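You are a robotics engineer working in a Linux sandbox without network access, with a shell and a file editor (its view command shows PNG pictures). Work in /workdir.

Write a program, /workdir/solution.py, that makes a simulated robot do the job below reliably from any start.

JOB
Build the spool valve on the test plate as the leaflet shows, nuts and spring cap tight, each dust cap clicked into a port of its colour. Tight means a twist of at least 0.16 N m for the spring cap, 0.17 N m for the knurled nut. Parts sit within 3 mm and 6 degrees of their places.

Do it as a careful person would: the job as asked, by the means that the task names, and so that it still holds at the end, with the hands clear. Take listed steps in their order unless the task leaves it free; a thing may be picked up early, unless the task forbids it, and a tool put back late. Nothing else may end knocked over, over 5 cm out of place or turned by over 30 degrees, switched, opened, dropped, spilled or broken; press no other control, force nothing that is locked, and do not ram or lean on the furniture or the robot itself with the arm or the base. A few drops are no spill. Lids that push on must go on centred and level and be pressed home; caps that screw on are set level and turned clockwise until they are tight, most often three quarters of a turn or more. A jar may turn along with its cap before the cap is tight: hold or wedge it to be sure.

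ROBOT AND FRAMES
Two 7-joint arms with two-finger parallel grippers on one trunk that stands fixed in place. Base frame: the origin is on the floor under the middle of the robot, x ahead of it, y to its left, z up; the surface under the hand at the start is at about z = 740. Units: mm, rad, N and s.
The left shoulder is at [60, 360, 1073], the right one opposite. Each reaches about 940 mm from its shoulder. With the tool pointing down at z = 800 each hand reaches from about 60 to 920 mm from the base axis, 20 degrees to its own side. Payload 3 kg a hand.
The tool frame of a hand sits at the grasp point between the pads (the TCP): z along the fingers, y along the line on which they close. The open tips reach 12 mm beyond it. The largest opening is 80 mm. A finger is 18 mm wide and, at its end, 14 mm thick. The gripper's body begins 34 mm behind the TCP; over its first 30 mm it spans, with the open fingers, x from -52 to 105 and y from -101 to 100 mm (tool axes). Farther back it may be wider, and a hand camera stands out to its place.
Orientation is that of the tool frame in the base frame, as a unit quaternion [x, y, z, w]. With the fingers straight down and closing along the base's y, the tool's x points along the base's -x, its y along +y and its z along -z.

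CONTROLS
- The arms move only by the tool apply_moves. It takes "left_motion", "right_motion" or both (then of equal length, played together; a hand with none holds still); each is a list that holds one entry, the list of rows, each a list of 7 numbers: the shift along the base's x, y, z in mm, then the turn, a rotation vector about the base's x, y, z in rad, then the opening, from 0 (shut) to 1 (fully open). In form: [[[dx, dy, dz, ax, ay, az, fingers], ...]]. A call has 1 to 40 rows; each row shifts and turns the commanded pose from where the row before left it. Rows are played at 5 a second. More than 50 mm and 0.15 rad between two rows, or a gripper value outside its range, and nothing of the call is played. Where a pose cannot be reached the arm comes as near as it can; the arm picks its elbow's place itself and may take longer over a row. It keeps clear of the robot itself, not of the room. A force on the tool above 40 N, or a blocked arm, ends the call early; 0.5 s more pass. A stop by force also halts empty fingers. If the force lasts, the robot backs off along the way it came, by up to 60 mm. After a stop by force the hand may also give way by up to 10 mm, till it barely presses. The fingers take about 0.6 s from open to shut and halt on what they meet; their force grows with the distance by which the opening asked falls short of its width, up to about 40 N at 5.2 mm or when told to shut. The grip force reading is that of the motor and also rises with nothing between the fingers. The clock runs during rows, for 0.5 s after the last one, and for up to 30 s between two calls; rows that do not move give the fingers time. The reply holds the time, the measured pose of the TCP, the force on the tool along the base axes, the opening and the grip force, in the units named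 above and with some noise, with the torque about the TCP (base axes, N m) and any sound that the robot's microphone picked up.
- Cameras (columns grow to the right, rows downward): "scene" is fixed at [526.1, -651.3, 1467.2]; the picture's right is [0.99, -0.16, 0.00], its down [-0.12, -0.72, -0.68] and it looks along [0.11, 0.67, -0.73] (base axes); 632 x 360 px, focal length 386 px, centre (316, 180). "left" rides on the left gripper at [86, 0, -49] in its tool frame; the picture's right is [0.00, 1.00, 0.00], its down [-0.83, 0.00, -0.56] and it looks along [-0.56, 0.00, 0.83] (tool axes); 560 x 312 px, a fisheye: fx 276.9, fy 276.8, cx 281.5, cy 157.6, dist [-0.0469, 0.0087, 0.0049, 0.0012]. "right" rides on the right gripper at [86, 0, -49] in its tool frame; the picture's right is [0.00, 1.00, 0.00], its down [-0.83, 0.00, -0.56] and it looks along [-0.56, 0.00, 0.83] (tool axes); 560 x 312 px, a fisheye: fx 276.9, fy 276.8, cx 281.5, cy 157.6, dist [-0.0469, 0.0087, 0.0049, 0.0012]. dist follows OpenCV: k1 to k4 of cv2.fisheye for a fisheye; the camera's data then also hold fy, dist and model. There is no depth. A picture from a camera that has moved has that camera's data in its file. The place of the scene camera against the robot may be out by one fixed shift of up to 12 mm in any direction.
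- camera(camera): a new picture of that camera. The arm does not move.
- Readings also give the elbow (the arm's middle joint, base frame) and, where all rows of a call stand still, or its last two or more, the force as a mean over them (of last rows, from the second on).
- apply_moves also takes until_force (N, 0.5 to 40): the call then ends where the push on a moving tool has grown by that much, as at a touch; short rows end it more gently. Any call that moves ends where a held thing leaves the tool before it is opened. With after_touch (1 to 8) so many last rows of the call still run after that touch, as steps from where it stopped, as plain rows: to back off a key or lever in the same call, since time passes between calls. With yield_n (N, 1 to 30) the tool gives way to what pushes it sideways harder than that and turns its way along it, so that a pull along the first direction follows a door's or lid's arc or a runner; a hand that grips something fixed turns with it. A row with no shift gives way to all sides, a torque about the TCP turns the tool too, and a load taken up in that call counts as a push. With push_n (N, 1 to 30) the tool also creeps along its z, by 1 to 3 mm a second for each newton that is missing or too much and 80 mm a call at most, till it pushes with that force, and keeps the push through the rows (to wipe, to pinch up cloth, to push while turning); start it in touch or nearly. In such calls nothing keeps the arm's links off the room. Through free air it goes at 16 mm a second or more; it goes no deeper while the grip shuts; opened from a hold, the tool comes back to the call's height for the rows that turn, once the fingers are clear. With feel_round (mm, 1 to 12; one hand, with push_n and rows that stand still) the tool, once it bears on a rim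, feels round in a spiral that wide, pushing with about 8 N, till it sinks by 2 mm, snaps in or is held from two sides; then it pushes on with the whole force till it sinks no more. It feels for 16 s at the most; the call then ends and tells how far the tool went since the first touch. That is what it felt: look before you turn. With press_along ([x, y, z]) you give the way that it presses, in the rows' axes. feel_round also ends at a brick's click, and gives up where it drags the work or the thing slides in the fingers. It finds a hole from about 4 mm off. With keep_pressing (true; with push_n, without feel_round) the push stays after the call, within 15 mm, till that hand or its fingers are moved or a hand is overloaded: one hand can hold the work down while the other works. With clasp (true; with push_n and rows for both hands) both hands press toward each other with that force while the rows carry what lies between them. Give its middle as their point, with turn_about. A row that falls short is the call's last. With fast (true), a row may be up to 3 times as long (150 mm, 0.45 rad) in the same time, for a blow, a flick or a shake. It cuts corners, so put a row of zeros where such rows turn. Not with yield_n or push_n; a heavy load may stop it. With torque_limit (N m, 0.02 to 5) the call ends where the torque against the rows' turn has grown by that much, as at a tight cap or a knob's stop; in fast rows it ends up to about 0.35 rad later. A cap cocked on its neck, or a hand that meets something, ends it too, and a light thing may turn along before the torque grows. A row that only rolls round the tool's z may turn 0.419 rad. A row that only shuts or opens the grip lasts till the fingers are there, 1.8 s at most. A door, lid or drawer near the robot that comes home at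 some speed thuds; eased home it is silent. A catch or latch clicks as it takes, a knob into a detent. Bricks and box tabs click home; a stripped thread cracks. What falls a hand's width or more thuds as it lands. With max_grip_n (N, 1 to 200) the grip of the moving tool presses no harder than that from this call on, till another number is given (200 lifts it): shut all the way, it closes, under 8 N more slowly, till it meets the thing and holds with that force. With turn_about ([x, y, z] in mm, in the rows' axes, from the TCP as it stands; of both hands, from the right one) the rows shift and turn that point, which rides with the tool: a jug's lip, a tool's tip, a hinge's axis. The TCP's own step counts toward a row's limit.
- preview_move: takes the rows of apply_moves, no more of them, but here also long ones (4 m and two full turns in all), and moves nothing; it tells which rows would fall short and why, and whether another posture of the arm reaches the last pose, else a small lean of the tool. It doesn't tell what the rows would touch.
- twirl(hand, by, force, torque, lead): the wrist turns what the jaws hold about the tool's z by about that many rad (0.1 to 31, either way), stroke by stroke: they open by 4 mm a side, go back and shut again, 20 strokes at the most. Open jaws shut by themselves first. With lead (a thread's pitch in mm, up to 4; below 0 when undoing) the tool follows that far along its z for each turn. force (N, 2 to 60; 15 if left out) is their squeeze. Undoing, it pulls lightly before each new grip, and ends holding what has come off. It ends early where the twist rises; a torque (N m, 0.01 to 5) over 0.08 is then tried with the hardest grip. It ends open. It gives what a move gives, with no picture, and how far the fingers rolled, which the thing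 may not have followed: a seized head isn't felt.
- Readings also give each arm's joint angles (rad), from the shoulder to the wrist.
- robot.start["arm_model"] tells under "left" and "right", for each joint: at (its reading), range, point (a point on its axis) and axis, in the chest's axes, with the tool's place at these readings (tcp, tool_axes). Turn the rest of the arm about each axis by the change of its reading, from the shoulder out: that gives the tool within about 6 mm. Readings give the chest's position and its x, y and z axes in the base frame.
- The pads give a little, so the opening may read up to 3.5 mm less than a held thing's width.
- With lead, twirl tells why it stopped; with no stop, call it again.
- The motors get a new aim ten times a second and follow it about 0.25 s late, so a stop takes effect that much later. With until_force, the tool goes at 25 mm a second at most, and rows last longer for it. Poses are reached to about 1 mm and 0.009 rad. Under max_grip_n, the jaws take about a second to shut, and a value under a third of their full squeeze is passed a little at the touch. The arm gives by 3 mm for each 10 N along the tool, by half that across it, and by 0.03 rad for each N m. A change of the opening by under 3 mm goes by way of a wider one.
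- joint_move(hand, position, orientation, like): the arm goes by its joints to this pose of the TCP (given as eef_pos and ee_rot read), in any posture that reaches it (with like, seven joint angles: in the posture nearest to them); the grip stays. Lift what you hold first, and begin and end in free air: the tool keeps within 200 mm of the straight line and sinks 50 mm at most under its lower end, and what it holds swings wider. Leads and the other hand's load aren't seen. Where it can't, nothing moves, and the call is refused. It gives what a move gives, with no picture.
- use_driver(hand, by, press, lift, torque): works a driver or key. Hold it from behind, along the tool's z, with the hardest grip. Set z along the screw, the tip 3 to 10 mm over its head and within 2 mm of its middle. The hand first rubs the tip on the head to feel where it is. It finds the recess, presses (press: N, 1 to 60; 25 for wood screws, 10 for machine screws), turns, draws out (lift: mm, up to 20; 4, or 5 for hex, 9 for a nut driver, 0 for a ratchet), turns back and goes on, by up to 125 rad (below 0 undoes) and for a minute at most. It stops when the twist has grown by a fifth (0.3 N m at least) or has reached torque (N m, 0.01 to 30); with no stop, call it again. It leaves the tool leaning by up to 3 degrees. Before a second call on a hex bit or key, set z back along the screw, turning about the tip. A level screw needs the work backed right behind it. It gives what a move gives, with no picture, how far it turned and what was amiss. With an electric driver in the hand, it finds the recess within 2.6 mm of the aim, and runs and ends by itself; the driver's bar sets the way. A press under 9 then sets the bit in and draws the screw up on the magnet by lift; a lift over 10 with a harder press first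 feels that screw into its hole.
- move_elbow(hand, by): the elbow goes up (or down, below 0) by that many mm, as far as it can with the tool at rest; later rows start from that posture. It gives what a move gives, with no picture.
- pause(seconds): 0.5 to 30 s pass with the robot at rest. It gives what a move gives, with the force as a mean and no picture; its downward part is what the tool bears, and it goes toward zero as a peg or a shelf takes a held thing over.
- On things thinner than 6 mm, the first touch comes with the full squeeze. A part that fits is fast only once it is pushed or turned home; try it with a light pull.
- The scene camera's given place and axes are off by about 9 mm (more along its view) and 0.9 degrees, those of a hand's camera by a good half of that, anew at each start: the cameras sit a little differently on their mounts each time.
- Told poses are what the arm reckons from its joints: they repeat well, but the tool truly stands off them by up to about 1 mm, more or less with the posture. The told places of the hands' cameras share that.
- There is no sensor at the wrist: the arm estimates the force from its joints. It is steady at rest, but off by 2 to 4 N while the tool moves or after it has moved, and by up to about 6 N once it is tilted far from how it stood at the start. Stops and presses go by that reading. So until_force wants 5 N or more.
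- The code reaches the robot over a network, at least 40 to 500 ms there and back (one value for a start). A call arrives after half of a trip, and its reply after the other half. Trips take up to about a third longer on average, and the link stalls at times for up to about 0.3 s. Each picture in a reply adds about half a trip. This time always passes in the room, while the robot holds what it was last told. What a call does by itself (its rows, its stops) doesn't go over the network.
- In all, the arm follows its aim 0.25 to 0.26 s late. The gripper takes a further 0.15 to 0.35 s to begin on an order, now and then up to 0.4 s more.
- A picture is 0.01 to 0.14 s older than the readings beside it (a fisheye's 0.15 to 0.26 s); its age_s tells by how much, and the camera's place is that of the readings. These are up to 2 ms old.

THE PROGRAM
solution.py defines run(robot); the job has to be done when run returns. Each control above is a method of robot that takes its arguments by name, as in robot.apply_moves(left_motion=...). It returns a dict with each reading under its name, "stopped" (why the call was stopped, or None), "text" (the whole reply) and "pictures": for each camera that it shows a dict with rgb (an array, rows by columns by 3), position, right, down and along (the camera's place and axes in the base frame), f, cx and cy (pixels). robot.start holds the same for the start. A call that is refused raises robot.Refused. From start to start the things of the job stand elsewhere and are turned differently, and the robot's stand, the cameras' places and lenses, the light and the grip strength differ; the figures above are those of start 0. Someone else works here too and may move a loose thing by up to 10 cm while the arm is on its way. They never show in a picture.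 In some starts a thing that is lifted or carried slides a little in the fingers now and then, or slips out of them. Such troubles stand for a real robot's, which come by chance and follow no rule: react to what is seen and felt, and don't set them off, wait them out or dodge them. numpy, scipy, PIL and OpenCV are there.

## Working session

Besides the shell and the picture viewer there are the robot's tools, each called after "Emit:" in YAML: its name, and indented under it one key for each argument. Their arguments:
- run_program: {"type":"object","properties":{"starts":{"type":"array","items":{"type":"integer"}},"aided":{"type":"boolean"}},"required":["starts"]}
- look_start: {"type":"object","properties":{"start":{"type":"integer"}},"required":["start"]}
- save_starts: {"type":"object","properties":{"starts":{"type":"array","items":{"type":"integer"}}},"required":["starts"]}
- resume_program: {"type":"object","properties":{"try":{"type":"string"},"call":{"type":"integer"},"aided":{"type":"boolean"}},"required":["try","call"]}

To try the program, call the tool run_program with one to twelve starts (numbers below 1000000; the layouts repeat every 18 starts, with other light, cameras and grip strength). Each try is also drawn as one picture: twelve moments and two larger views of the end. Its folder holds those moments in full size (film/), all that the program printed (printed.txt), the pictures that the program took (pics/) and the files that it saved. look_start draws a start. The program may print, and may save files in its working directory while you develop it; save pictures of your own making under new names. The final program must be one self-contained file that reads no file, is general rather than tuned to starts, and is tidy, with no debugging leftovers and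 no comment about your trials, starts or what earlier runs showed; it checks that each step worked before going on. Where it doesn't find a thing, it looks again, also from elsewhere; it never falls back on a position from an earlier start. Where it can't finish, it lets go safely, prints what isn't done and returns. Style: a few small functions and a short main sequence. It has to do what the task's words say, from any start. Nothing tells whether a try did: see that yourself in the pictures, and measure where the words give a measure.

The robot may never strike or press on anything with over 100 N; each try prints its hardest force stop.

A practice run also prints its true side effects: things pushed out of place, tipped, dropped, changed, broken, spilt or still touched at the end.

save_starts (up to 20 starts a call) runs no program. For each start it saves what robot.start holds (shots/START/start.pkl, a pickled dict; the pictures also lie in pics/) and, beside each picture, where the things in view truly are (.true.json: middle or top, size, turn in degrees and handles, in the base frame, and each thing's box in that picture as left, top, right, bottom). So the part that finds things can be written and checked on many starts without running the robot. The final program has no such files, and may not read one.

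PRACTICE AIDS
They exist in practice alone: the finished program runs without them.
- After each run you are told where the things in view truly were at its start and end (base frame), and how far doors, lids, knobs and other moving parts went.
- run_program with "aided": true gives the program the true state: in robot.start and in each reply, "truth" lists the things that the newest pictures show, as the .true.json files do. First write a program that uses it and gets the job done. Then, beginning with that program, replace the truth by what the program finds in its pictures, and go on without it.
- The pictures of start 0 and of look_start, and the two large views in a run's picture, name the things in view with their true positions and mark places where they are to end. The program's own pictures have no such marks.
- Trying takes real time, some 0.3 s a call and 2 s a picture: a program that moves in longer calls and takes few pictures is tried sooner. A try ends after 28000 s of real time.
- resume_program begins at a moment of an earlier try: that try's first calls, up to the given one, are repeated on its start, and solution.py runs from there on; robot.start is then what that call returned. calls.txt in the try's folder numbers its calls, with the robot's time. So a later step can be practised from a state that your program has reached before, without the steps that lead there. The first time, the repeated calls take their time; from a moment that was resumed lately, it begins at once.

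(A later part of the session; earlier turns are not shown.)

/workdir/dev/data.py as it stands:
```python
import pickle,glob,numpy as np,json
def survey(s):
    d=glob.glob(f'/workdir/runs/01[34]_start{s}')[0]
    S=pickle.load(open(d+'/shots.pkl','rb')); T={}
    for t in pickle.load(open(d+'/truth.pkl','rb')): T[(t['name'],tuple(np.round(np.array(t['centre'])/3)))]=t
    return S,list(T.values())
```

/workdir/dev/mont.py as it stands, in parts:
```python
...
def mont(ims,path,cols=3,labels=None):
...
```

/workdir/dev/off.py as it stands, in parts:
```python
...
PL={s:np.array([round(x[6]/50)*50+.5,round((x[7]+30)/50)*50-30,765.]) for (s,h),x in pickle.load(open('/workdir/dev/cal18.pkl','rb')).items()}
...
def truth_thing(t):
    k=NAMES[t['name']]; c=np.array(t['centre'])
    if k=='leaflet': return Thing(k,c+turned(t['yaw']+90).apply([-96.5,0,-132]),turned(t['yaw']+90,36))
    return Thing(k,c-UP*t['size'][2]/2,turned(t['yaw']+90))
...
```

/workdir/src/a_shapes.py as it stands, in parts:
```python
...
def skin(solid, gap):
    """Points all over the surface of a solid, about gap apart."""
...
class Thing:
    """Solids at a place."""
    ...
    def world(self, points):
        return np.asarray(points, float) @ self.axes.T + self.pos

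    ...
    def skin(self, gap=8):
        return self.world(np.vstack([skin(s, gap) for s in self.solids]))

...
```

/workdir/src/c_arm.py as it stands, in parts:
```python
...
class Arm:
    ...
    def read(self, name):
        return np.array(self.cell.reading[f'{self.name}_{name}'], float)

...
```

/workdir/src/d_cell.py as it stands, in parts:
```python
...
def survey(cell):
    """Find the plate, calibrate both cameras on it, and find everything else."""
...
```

```bash
cd /workdir && cat dev/off.py dev/mont.py dev/o3.py; ls runs/015_start11 runs/015_start11/film; cat runs/015_start11/log.txt | cut -c1-220 | tail -70
```

```text
import sys,time; sys.path.insert(0,'/workdir/dev')
exec(open('/workdir/src/a_shapes.py').read()); exec(open('/workdir/src/b_vision.py').read())
def trace(*a): pass
from data import *; from mont import mont
import types,os
np.set_printoptions(precision=2, suppress=True, linewidth=170)
NAMES={'valve body':'body','bronze sleeve':'sleeve','passed spool':'spool','spring seat':'seat','coil spring':'spring','spring cap':'cap','knurled nut':'nut','red dust cap':'red','yellow dust cap':'yellow','green dust cap':'green','plug holder':'holder','leaflet':'leaflet'}
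PL={s:np.array([round(x[6]/50)*50+.5,round((x[7]+30)/50)*50-30,765.]) for (s,h),x in pickle.load(open('/workdir/dev/cal18.pkl','rb')).items()}
def mkview(p,arm):
    arm.pose=types.SimpleNamespace(pos=np.array(p['tcp']),rot=Rot.from_quat(p['quat'])); return View(p,arm,p['width'])
def table_tone(views):
    G=np.stack(np.meshgrid(np.arange(380,800,10.),np.arange(-450,420,10.),[740.]),-1).reshape(1,-1,3)
    return np.median(np.vstack([sample(v.tones,v.project(G))[v.within(v.project(G))] for v in views]),0)
def load(s,cal=True):
    S,T=survey(s); arms={h:types.SimpleNamespace(mount=np.zeros(6),name=h) for h in ('left','right')}
    V=[mkview(p,arms[p['hand']]) for p in S]
    for a in arms.values(): a.tone=table_tone([v for v in V if v.arm is a])
    if cal:
        C=pickle.load(open('/workdir/dev/offcal.pkl','rb'))
        for v in V: v.mount(C[s,v.arm.name])
    return V,T
def truth_thing(t):
    k=NAMES[t['name']]; c=np.array(t['centre'])
    if k=='leaflet': return Thing(k,c+turned(t['yaw']+90).apply([-96.5,0,-132]),turned(t['yaw']+90,36))
    return Thing(k,c-UP*t['size'][2]/2,turned(t['yaw']+90))
def draw(v,things):
    im=v.picture['rgb'].copy()
    for t in things:
        for p in v.project(t.outline(v.eye)[0]):
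            if v.within(p): im[int(round(p[1])),int(round(p[0]))]=(255,0,255)
    return im[::-1,::-1]
import pickle,sys,numpy as np,cv2
def mont(ims,path,cols=3,labels=None):
    h=max(i.shape[0] for i in ims); w=max(i.shape[1] for i in ims)
    rows=(len(ims)+cols-1)//cols
    W=np.zeros((rows*h,cols*w,3),np.uint8)
    for k,i in enumerate(ims):
        i=np.ascontiguousarray(i).copy()
        if labels: cv2.putText(i,str(labels[k]),(3,14),0,0.5,(255,0,255),1)
        W[k//cols*h:k//cols*h+i.shape[0],k%cols*w:k%cols*w+i.shape[1]]=i
    cv2.imwrite(path,W[...,::-1])
exec(open('/workdir/dev/off.py').read())
ORDER=['leaflet','holder','body','sleeve','red','green','yellow','yellow','cap','spool','nut','nut','seat','spring']
def job(s):
    global trace
    V,T=load(s); TT=[truth_thing(t) for t in T]; known=[Thing('plate',PL[s])]; out=f'{s}: '; t0=time.time()
    for k in ORDER:
        O=[]; trace=lambda *a: O.append(a)
        t=find(k,V,known,AREA if k!='leaflet' else AREA+[[350,0],[150,0]])
        if t is None: out+=k+' NONE!!!; '; continue
        tr=min([q for q in TT if q.kind==k],key=lambda q:np.linalg.norm(q.pos-t.pos)); err=np.linalg.norm((tr.middle-t.middle)[:2])
        O.sort(key=lambda o:-o[5]-o[6]); alt=[o for o in O if o[2]!=O[0][2] or min(np.linalg.norm((o[3]-q.pos)[:2]) for q in TT if q.kind==k)>20]
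        if err>4 or O[0][2]>45 or k in('leaflet','spring') or (alt and alt[0][5]+alt[0][6]>O[0][5]+O[0][6]-.1):
            out+=f"{k[:4]}{O[0][2] or ''} {O[0][5]:.2f}+{O[0][6]:.2f}"+(f"/({alt[0][2]}){alt[0][5]:.2f}+{alt[0][6]:.2f}" if alt else '')+f" {err:.0f}{'!!!' if err>5 else ''}; "
        known.append(t)
    return out+f'{time.time()-t0:.0f}s'
from multiprocessing import Pool
cv2.setNumThreads(1)
with Pool(2) as P:
    for o in P.imap(job,range(18)): print(o)
runs/015_start11:
calls.txt
film
film.png
log.txt
pics
printed.txt
shots.pkl
solution.py
things.pkl

runs/015_start11/film:
00_0s.png
01_5s.png
02_15s.png
03_21s.png
04_26s.png
05_38s.png
06_44s.png
07_59s.png
08_64s.png
09_71s.png
10_98s.png
11_98s.png
81s #59    option sleeve 90 [605.03 486.11 753.8 ] -121 0.57 0.30
81s #59    option sleeve 90 [559.25 411.93 753.8 ] 58 0.56 0.29
81s #59    option sleeve 90 [553.75 495.75 753.8 ] -81 0.55 0.32
81s #59 [19] found sleeve [566.84 422.04 740.  ] yaw 0.0 tilt 0.0 err [ 0.84  0.04 -0.25] tilt 0 yaw 106.0
81s #59    option red 0 [ 519.83 -169.86  740.  ] 81 0.86 0.66
81s #59    option red 90 [ 519.84 -157.52  749.7 ] -91 0.70 0.48
81s #59    option red 90 [ 507.36 -181.91  749.7 ] 31 0.68 0.41
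81s #59    option red 180 [ 520.13 -174.14  762.  ] -37 0.60 0.44
81s #59 [19] found red [ 519.83 -169.86  740.  ] yaw 80.8 tilt 0.0 err [0.83 0.14 0.  ] tilt 0 yaw 146.0
81s #59    option green 0 [ 729.94 -180.87  740.  ] -66 0.79 0.69
81s #59    option green 90 [ 719.5  -177.15  749.7 ] -19 0.67 0.56
81s #59    option green 90 [ 747.46 -187.28  749.7 ] 160 0.67 0.60
81s #59    option green 90 [ 747.35 -187.34  749.7 ] 159 0.67 0.61
81s #59    option green 180 [ 735.12 -182.62  762.  ] 34 0.59 0.53
81s #59    option green 180 [ 735.15 -182.54  762.  ] 79 0.59 0.53
81s #59    option green 180 [ 735.07 -182.6   762.  ] -178 0.56 0.53
81s #59 [19] found green [ 729.94 -180.87  740.  ] yaw -65.9 tilt 0.0 err [0.94 0.13 0.  ] tilt 0 yaw 178.0
81s #59    option yellow 0 [ 626.95 -358.62  740.  ] -114 0.86 0.65
81s #59    option yellow 0 [ 494.82 -107.8   740.  ] 34 0.85 0.63
81s #59    option yellow 90 [ 629.51 -374.08  749.7 ] 99 0.72 0.47
81s #59    option yellow 90 [ 629.54 -374.07  749.7 ] 99 0.72 0.47
81s #59    option yellow 90 [ 624.81 -345.31  749.7 ] -80 0.70 0.49
81s #59    option yellow 180 [ 626.85 -358.84  762.  ] 66 0.64 0.51
81s #59    option yellow 180 [ 626.85 -358.57  762.  ] -91 0.63 0.51
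81s #59 [19] found yellow [ 626.95 -358.62  740.  ] yaw -114.4 tilt 0.0 err [0.95 0.38 0.  ] tilt 0 yaw -136.0
81s #59    option yellow 0 [ 494.8  -107.79  740.  ] 151 0.86 0.63
81s #59    option yellow 90 [503.21 -95.92 749.7 ] -125 0.73 0.34
81s #59    option yellow 90 [485.75 -97.78 749.7 ] -51 0.72 0.36
81s #59    option yellow 90 [ 505.36 -100.75  749.7 ] -142 0.70 0.38
81s #59    option yellow 180 [ 495.66 -108.95  762.  ] 95 0.73 0.38
81s #59    option yellow 180 [ 495.32 -109.22  762.  ] 68 0.71 0.38
81s #59    option yellow 180 [ 495.33 -108.6   762.  ] 66 0.70 0.38
81s #59 [19] found yellow [ 494.8  -107.79  740.  ] yaw 151.3 tilt 0.0 err [0.8  0.21 0.  ] tilt 0 yaw 100.0
81s #59    option cap 0 [ 390.18 -310.03  740.  ] 176 0.79 0.38
81s #59    option cap 90 [ 373.36 -374.22  761.7 ] 76 0.29 0.19
81s #59    option cap 90 [ 373.35 -374.2   761.7 ] 76 0.29 0.19
81s #59 [19] found cap [ 390.18 -310.03  740.  ] yaw 176.4 tilt 0.0 err [ 1.18  0.97 -1.  ] tilt 0 yaw 82.0
81s #59    option spool 0 [529.7  270.17 740.  ] -7 0.83 0.39
81s #59    option spool 90 [525.14 260.96 751.  ] 68 0.25 0.19
81s #59 [19] found spool [529.7  270.17 740.  ] yaw -6.8 tilt 0.0 err [ 0.7  -0.83 -0.5 ] tilt 0 yaw -122.0
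81s #59    option nut 0 [ 726.49 -135.55  740.  ] -149 0.71 0.57
81s #59    option nut 0 [ 683.32 -133.62  765.38] -153 0.67 0.21
81s #59    option nut 0 [472.35  28.67 740.  ] 47 0.66 0.53
81s #59    option nut 90 [ 714.81 -135.27  752.2 ] -1 0.73 0.42
81s #59    option nut 90 [ 720.52 -130.51  752.2 ] -98 0.68 0.40
81s #59    option nut 90 [ 697.31 -125.98  777.58] -117 0.56 0.33
81s #59    option nut 180 [ 729.82 -136.02  756.  ] -15 0.65 0.42
81s #59    option nut 180 [ 729.88 -135.93  756.  ] 67 0.63 0.42
81s #59    option nut 180 [ 702.45 -134.01  781.38] -26 0.57 0.35
81s #59 [19] found nut [ 726.49 -135.55  740.  ] yaw -149.0 tilt 0.0 err [ 0.49 -0.55  0.  ] tilt 0 yaw -62.0
81s #59    option nut 0 [472.36  28.68 740.  ] 8 0.67 0.53
81s #59    option nut 90 [469.86  32.3  752.2 ] -59 0.63 0.32
81s #59    option nut 90 [472.56  21.3  752.2 ] 33 0.62 0.30
81s #59    option nut 90 [472.16  31.4  752.2 ] -76 0.60 0.29
81s #59    option nut 180 [474.43  30.34 756.  ] -53 0.64 0.33
81s #59    option nut 180 [474.59  30.3  756.  ] -169 0.64 0.33
81s #59 [19] found nut [472.36  28.68 740.  ] yaw 7.9 tilt 0.0 err [ 0.36 -0.32  0.  ] tilt 0 yaw 165.0
81s #59    option seat 0 [735.14 -68.22 740.  ] -37 0.86 0.62
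81s #59    option seat 90 [734.36 -67.41 754.4 ] -171 0.78 0.42
81s #59    option seat 90 [732.61 -69.95 754.4 ] 148 0.77 0.42
81s #59    option seat 90 [722.95 -69.94 754.4 ] 19 0.75 0.46
81s #59    option seat 180 [729.61 -67.47 758.5 ] -91 0.83 0.48
81s #59 [19] found seat [735.14 -68.22 740.  ] yaw -36.6 tilt 0.0 err [ 1.14 -0.22 -0.75] tilt 0 yaw -66.0
81s #59    option spring 0 [616.52 296.97 740.  ] -45 0.64 0.41
81s #59    option spring 90 [622.04 317.77 749.9 ] -107 0.53 0.30
81s #59    option spring 90 [619.11 288.4  749.9 ] 92 0.52 0.28
81s #59 [19] found spring [616.52 296.97 740.  ] yaw -44.8 tilt 0.0 err [ 0.52 -1.03 -0.15] tilt 0 yaw 157.0
81s #59 missing []
81s #59 {'stopped': None, 'text': 'right hand would fall short: row 1 (row 1: the arm is stretched; short by 694.0 mm and 0.0 rad; no clear posture reaches the last pose from here)', 'right hand would fall short': 'row 1
81s #59 end
```

```bash
cd /workdir && cat dev/e9.py | head -150; cat dev/lib2.py | head -120
```

```text
def tr(g,*names):
    r=g.robot.camera(camera='scene'); print([(t['name'],t['centre'],t['yaw'],t['tilt']) for t in r['truth'] if t['name'] in names])
def plug(g,h,xy,y,yaw,tilt,name):
    t=Thing('plug',[*xy,h.origin[2]-25]); R=down(yaw,tilt)
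    h.grip(80); h.over(t.pos+[0,0,90],down(yaw),960); h.go(t.pos+[0,0,90])
    v=see(h,'plug'); t,sc=fit(t,[v],slide(2)); h.grip(40); h.go(t.pos+[0,0,60],R); h.exact(t.pos+[0,0,25],R,'at plug'); h.grip(0,'shut')
    h.held=Thing('plug',h.rot.inv().apply(t.pos-h.pos),h.rot.inv()*t.rot); h.held.pos[1]=0
    R=down(h.yaw,tilt); p=h.at(-70,y,8)-R.apply(h.held.pos)
    h.over(p+[-30,0,0],R,960); h.go(p+[-30,0,30]); h.go(p+[0,0,30]); h.exact(p,R,'hover'); see(h,'plug hover')
    lower(h,20,6); r=lower(h,12,15); print(r['text'].split('\n')[-3:]); r=lower(h,12,30); print(r['text'].split('\n')[-3:]); tr(g,name)
    h.grip(34,'open'); h.go(h.pos+[-30,0,60]); see(h,'plug in'); tr(g,name)
def main(g):
    L,R=g.L,g.R; g.load('/workdir/runs/006_start0/cal.pkl'); R.g=0
    for i in range(3):
        g.r=g.robot.twirl(hand='right',by=12,force=15,lead=1.5,torque=.3); R.log('twirl'); tr(g,'spring cap')
        if 'tight' in g.r['text'] or 'twist' in g.r['text']: break
    R.grip(56); R.go(R.pos,down(60)); R.play([[0,0,0,0,0,-.03,R.g]]*3); R.grip(0)
    for lim in (.4,.6): R.play([[0,0,0,0,0,-.03,0]]*16,'lim %s'%lim,torque_limit=lim); tr(g,'spring cap')
    R.grip(70); R.go(R.pos+[0,0,60]); see(R,'cap on')
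    plug(g,R,[686,-380],75,0,15,'red dust cap')
    plug(g,R,[728,-226],25,50,15,'yellow dust cap')
GRIP=dict(body=60,nut=15.5,sleeve=85,spool=100,seat=13.5,spring=22,cap=62,plug=22)
WIDE=dict(body=44,nut=25,sleeve=28,spool=22,seat=29,spring=20,cap=44,plug=20)
def zrot(a): return Rot.from_euler('z',a,degrees=True)
def see(h,tag):
    v=h.look(tag); v.blockers=[fingers(h.pos,h.rot,h.get('grip_width'))]; return v
def fetch(h,kind,xy,yaw,tyaw=0,force=200):
    t=Thing(kind,[*xy,h.origin[2]-25],zrot(tyaw)); R=down(yaw); z=GRIP[kind]; top=max(m[2]+hf[2] for f,m,hf in t.solids)
    h.grip(80); h.over(t.pos+[0,0,top+50],R,960); h.go(t.pos+[0,0,top+50],R)
    v=see(h,kind); t,sc=fit(t,[v],slide(2,.03*(kind=='body'))); print(kind,t.pos,sc)
    if kind=='body': R=t.rot*DOWN
    h.grip(min(80,WIDE[kind]+24)); h.exact(t.pos+[0,0,z],R,'at '+kind)
    h.grip(0,'shut',max_grip_n=force); v=see(h,kind+' held'); t,sc=fit(t,[v],slide(1,.01*(kind=='body')))
    h.held=Thing(kind,h.rot.inv().apply(t.pos-h.pos),h.rot.inv()*t.rot); print('in hand',h.held.pos,sc)
    h.go([*h.pos[:2],t.pos[2]+z+190 if kind!='body' else 940]); h.log('lifted')
def carried(h): return Thing(h.held.kind,h.pos+h.rot.apply(h.held.pos),h.rot*h.held.rot)
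def hover(h,xyz,yaw,others=()):
    R=down(h.yaw+yaw) if h.held.kind!='body' else zrot(h.yaw+yaw)*h.held.rot.inv()
    p=h.at(*xyz)-R.apply(h.held.pos); h.over(p,R,940); h.go(p,R,step=25); h.exact(p,R)
    v=see(h,h.held.kind+' hover'); c=carried(h)
    t,sc=fit(c,[v],in_hand_moves(h.rot,1,1,.02)); print('in hand now',h.rot.inv().apply(t.pos-h.pos),(t.rot*c.rot.inv()).as_rotvec(degrees=True),sc)
    pl,sc=fit(Thing('plate',h.origin,zrot(h.yaw)),[v],slide(1),[c]+[Thing(k,h.at(*q),zrot(h.yaw)) for k,q in others]); print('plate',pl.pos-h.origin,sc)
    p=p+pl.pos-h.origin; h.exact(p,R,'hover'); return p,R
def lower(h,dz,f=8,tag='lower'):
    n=int(np.ceil(dz/4)); r=h.play([[0,0,-dz/n,0,0,0,h.g]]*n,tag,until_force=f); print('  foot',carried(h).pos-h.origin); return r
```

View /workdir/start0/pics/000_scene.png

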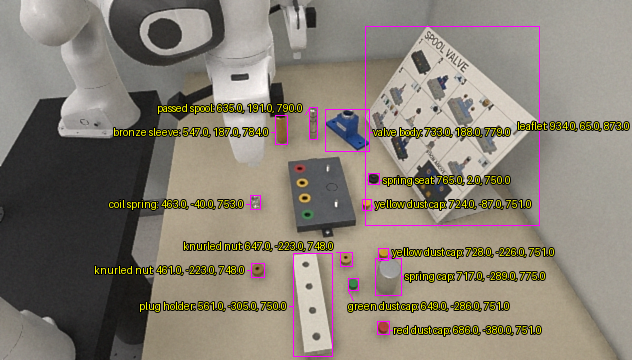

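```bash
cd /workdir && cat dev/e6.py dev/e7.py dev/e8.py | cut -c1-260; cat dev/data.py
```

```text
def tr(g,name):
    r=g.robot.camera(camera='scene'); print([(t['centre'],t['yaw'],t['tilt']) for t in r['truth'] if t['name']==name and t['centre'][2]>770])
def main(g):
    L,R=g.L,g.R; g.load('/workdir/runs/006_start0/cal.pkl'); R.g=0
    R.play([[0,0,0,0,0,-.1,0]]*4,'turn',torque_limit=.3)
    R.grip(33); o=33/80
    R.exact(R.at(0,-58,27.5),down(R.yaw-90-23),'ready')
    for i in range(14):
        rows=([[0,0,0,0,0,.4,o]]*2+[[0]*7]+[[0,0,0,0,0,-.4,0]]*2+[[0]*6+[o]])*5
        r=R.play(rows,'strokes',torque_limit=.35,max_grip_n=20); tr(g,'knurled nut')
        if r['stopped']: print(r['stopped']); break
def tr(g,name):
    r=g.robot.camera(camera='scene'); print([(t['centre'],t['yaw'],t['tilt']) for t in r['truth'] if t['name']==name and t['centre'][2]>770])
def main(g):
    L,R=g.L,g.R; g.load('/workdir/runs/006_start0/cal.pkl'); R.g=o=33/80
    R.play([[0,0,0,0,0,.4,o]]*2,'back',max_grip_n=200)
    for i in range(3): R.play([[0,0,0,0,0,-.03,o]]*3,'free')
    for lim in (.05,.1,.15,.2):
        R.play([[0,0,0,0,0,.1,o]]*3,'back'); R.play([[0,0,0,0,0,-.03,o]]*10,'free lim %s'%lim,torque_limit=lim)
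    R.exact(R.at(0,-58,27.5),down(R.yaw-90+20),'ready')
    R.play([[0,0,0,0,0,-.03,o]]*3,'free'); R.grip(0,'shut')
    for i in range(8): R.play([[0,0,0,0,0,-.01,0]]*2+[[0]*7]*2,'step')
    tr(g,'knurled nut')
    for lim in (.2,.3,.4,.6,.9):
        R.grip(33); R.exact(R.at(0,-58,27.5),down(R.yaw-90+20))
        R.play([[0,0,0,0,0,-.03,o]]*3,'free'); R.grip(0,'shut')
        r=R.play([[0,0,0,0,0,-.03,0]]*16,'lim %s'%lim,torque_limit=lim); print(r['stopped']); tr(g,'knurled nut')
    R.grip(40); R.go(R.pos+[0,0,100]); R.view(R.at(0,-58,15),30,25,130,'nut')
def tr(g,*names):
    r=g.robot.camera(camera='scene'); print([(t['name'],t['centre'],t['yaw'],t['tilt']) for t in r['truth'] if t['name'] in names])
def drop(h,w,tag):
    h.wait(.6,'rest'); h.grip(w,'open'); h.go(h.pos+[0,0,70]); see(h,tag)
def main(g):
    L,R=g.L,g.R; g.load('/workdir/runs/006_start0/cal.pkl'); R.g=.5
    park(R); B=[('body',[0,0,0])]
    fetch(L,'sleeve',[547,187],0); hover(L,[0,0,86],0,B); lower(L,90); drop(L,50,'sleeve in'); tr(g,'bronze sleeve')
    fetch(L,'spool',[635,191],0); hover(L,[0,0,96],0,B); lower(L,100); drop(L,50,'spool in'); tr(g,'passed spool')
    fetch(L,'seat',[765,2],-60); hover(L,[0,0,108],0,B); lower(L,25); drop(L,50,'seat on'); tr(g,'spring seat')
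    fetch(L,'spring',[463,-40],-40); hover(L,[0,0,122],0,B); lower(L,25); drop(L,50,'spring on'); tr(g,'coil spring','spring seat','passed spool')
    park(L)
    fetch(R,'cap',[717,-289],0); hover(R,[0,0,140],40,B); lower(R,75); see(R,'cap down'); tr(g,'spring cap')
import pickle,glob,numpy as np,json
def survey(s):
    d=glob.glob(f'/workdir/runs/01[34]_start{s}')[0]
    S=pickle.load(open(d+'/shots.pkl','rb')); T={}
    for t in pickle.load(open(d+'/truth.pkl','rb')): T[(t['name'],tuple(np.round(np.array(t['centre'])/3)))]=t
    return S,list(T.values())
```

```bash
cd /workdir && cat > dev/lay.py <<'E'
exec(open('/workdir/dev/off.py').read())
ims=[]
for s in range(18):
    S,T=survey(s); TT=[truth_thing(t) for t in T]+[Thing('plate',PL[s])]
    im=np.full((330,520,3),235,np.uint8)
    for t in TT:
        col={'red':(220,0,0),'yellow':(220,200,0),'green':(0,160,0),'body':(0,60,220),'plate':(90,90,90),'holder':(255,255,255),'leaflet':(200,200,200),'nut':(170,120,40),'sleeve':(140,70,0),'seat':(0,0,0),'cap':(130,130,160),'spool':(0,200,200),'spring':(200,0,200)}[t.kind]
        for so in t.solids:
            p=t.world(skin(so,4)); p=p[p[:,2]<900]; px=np.c_[250-p[:,1]/2,(960-p[:,0])/2].round().astype(np.int32)
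            cv2.fillConvexPoly(im,cv2.convexHull(px),col)
    ims.append(im)
mont(ims[:9],'/workdir/dev/lay1.png',3,range(9)); mont(ims[9:],'/workdir/dev/lay2.png',3,range(9,18))
E
python3 dev/lay.py
```

```text
(no output)
```

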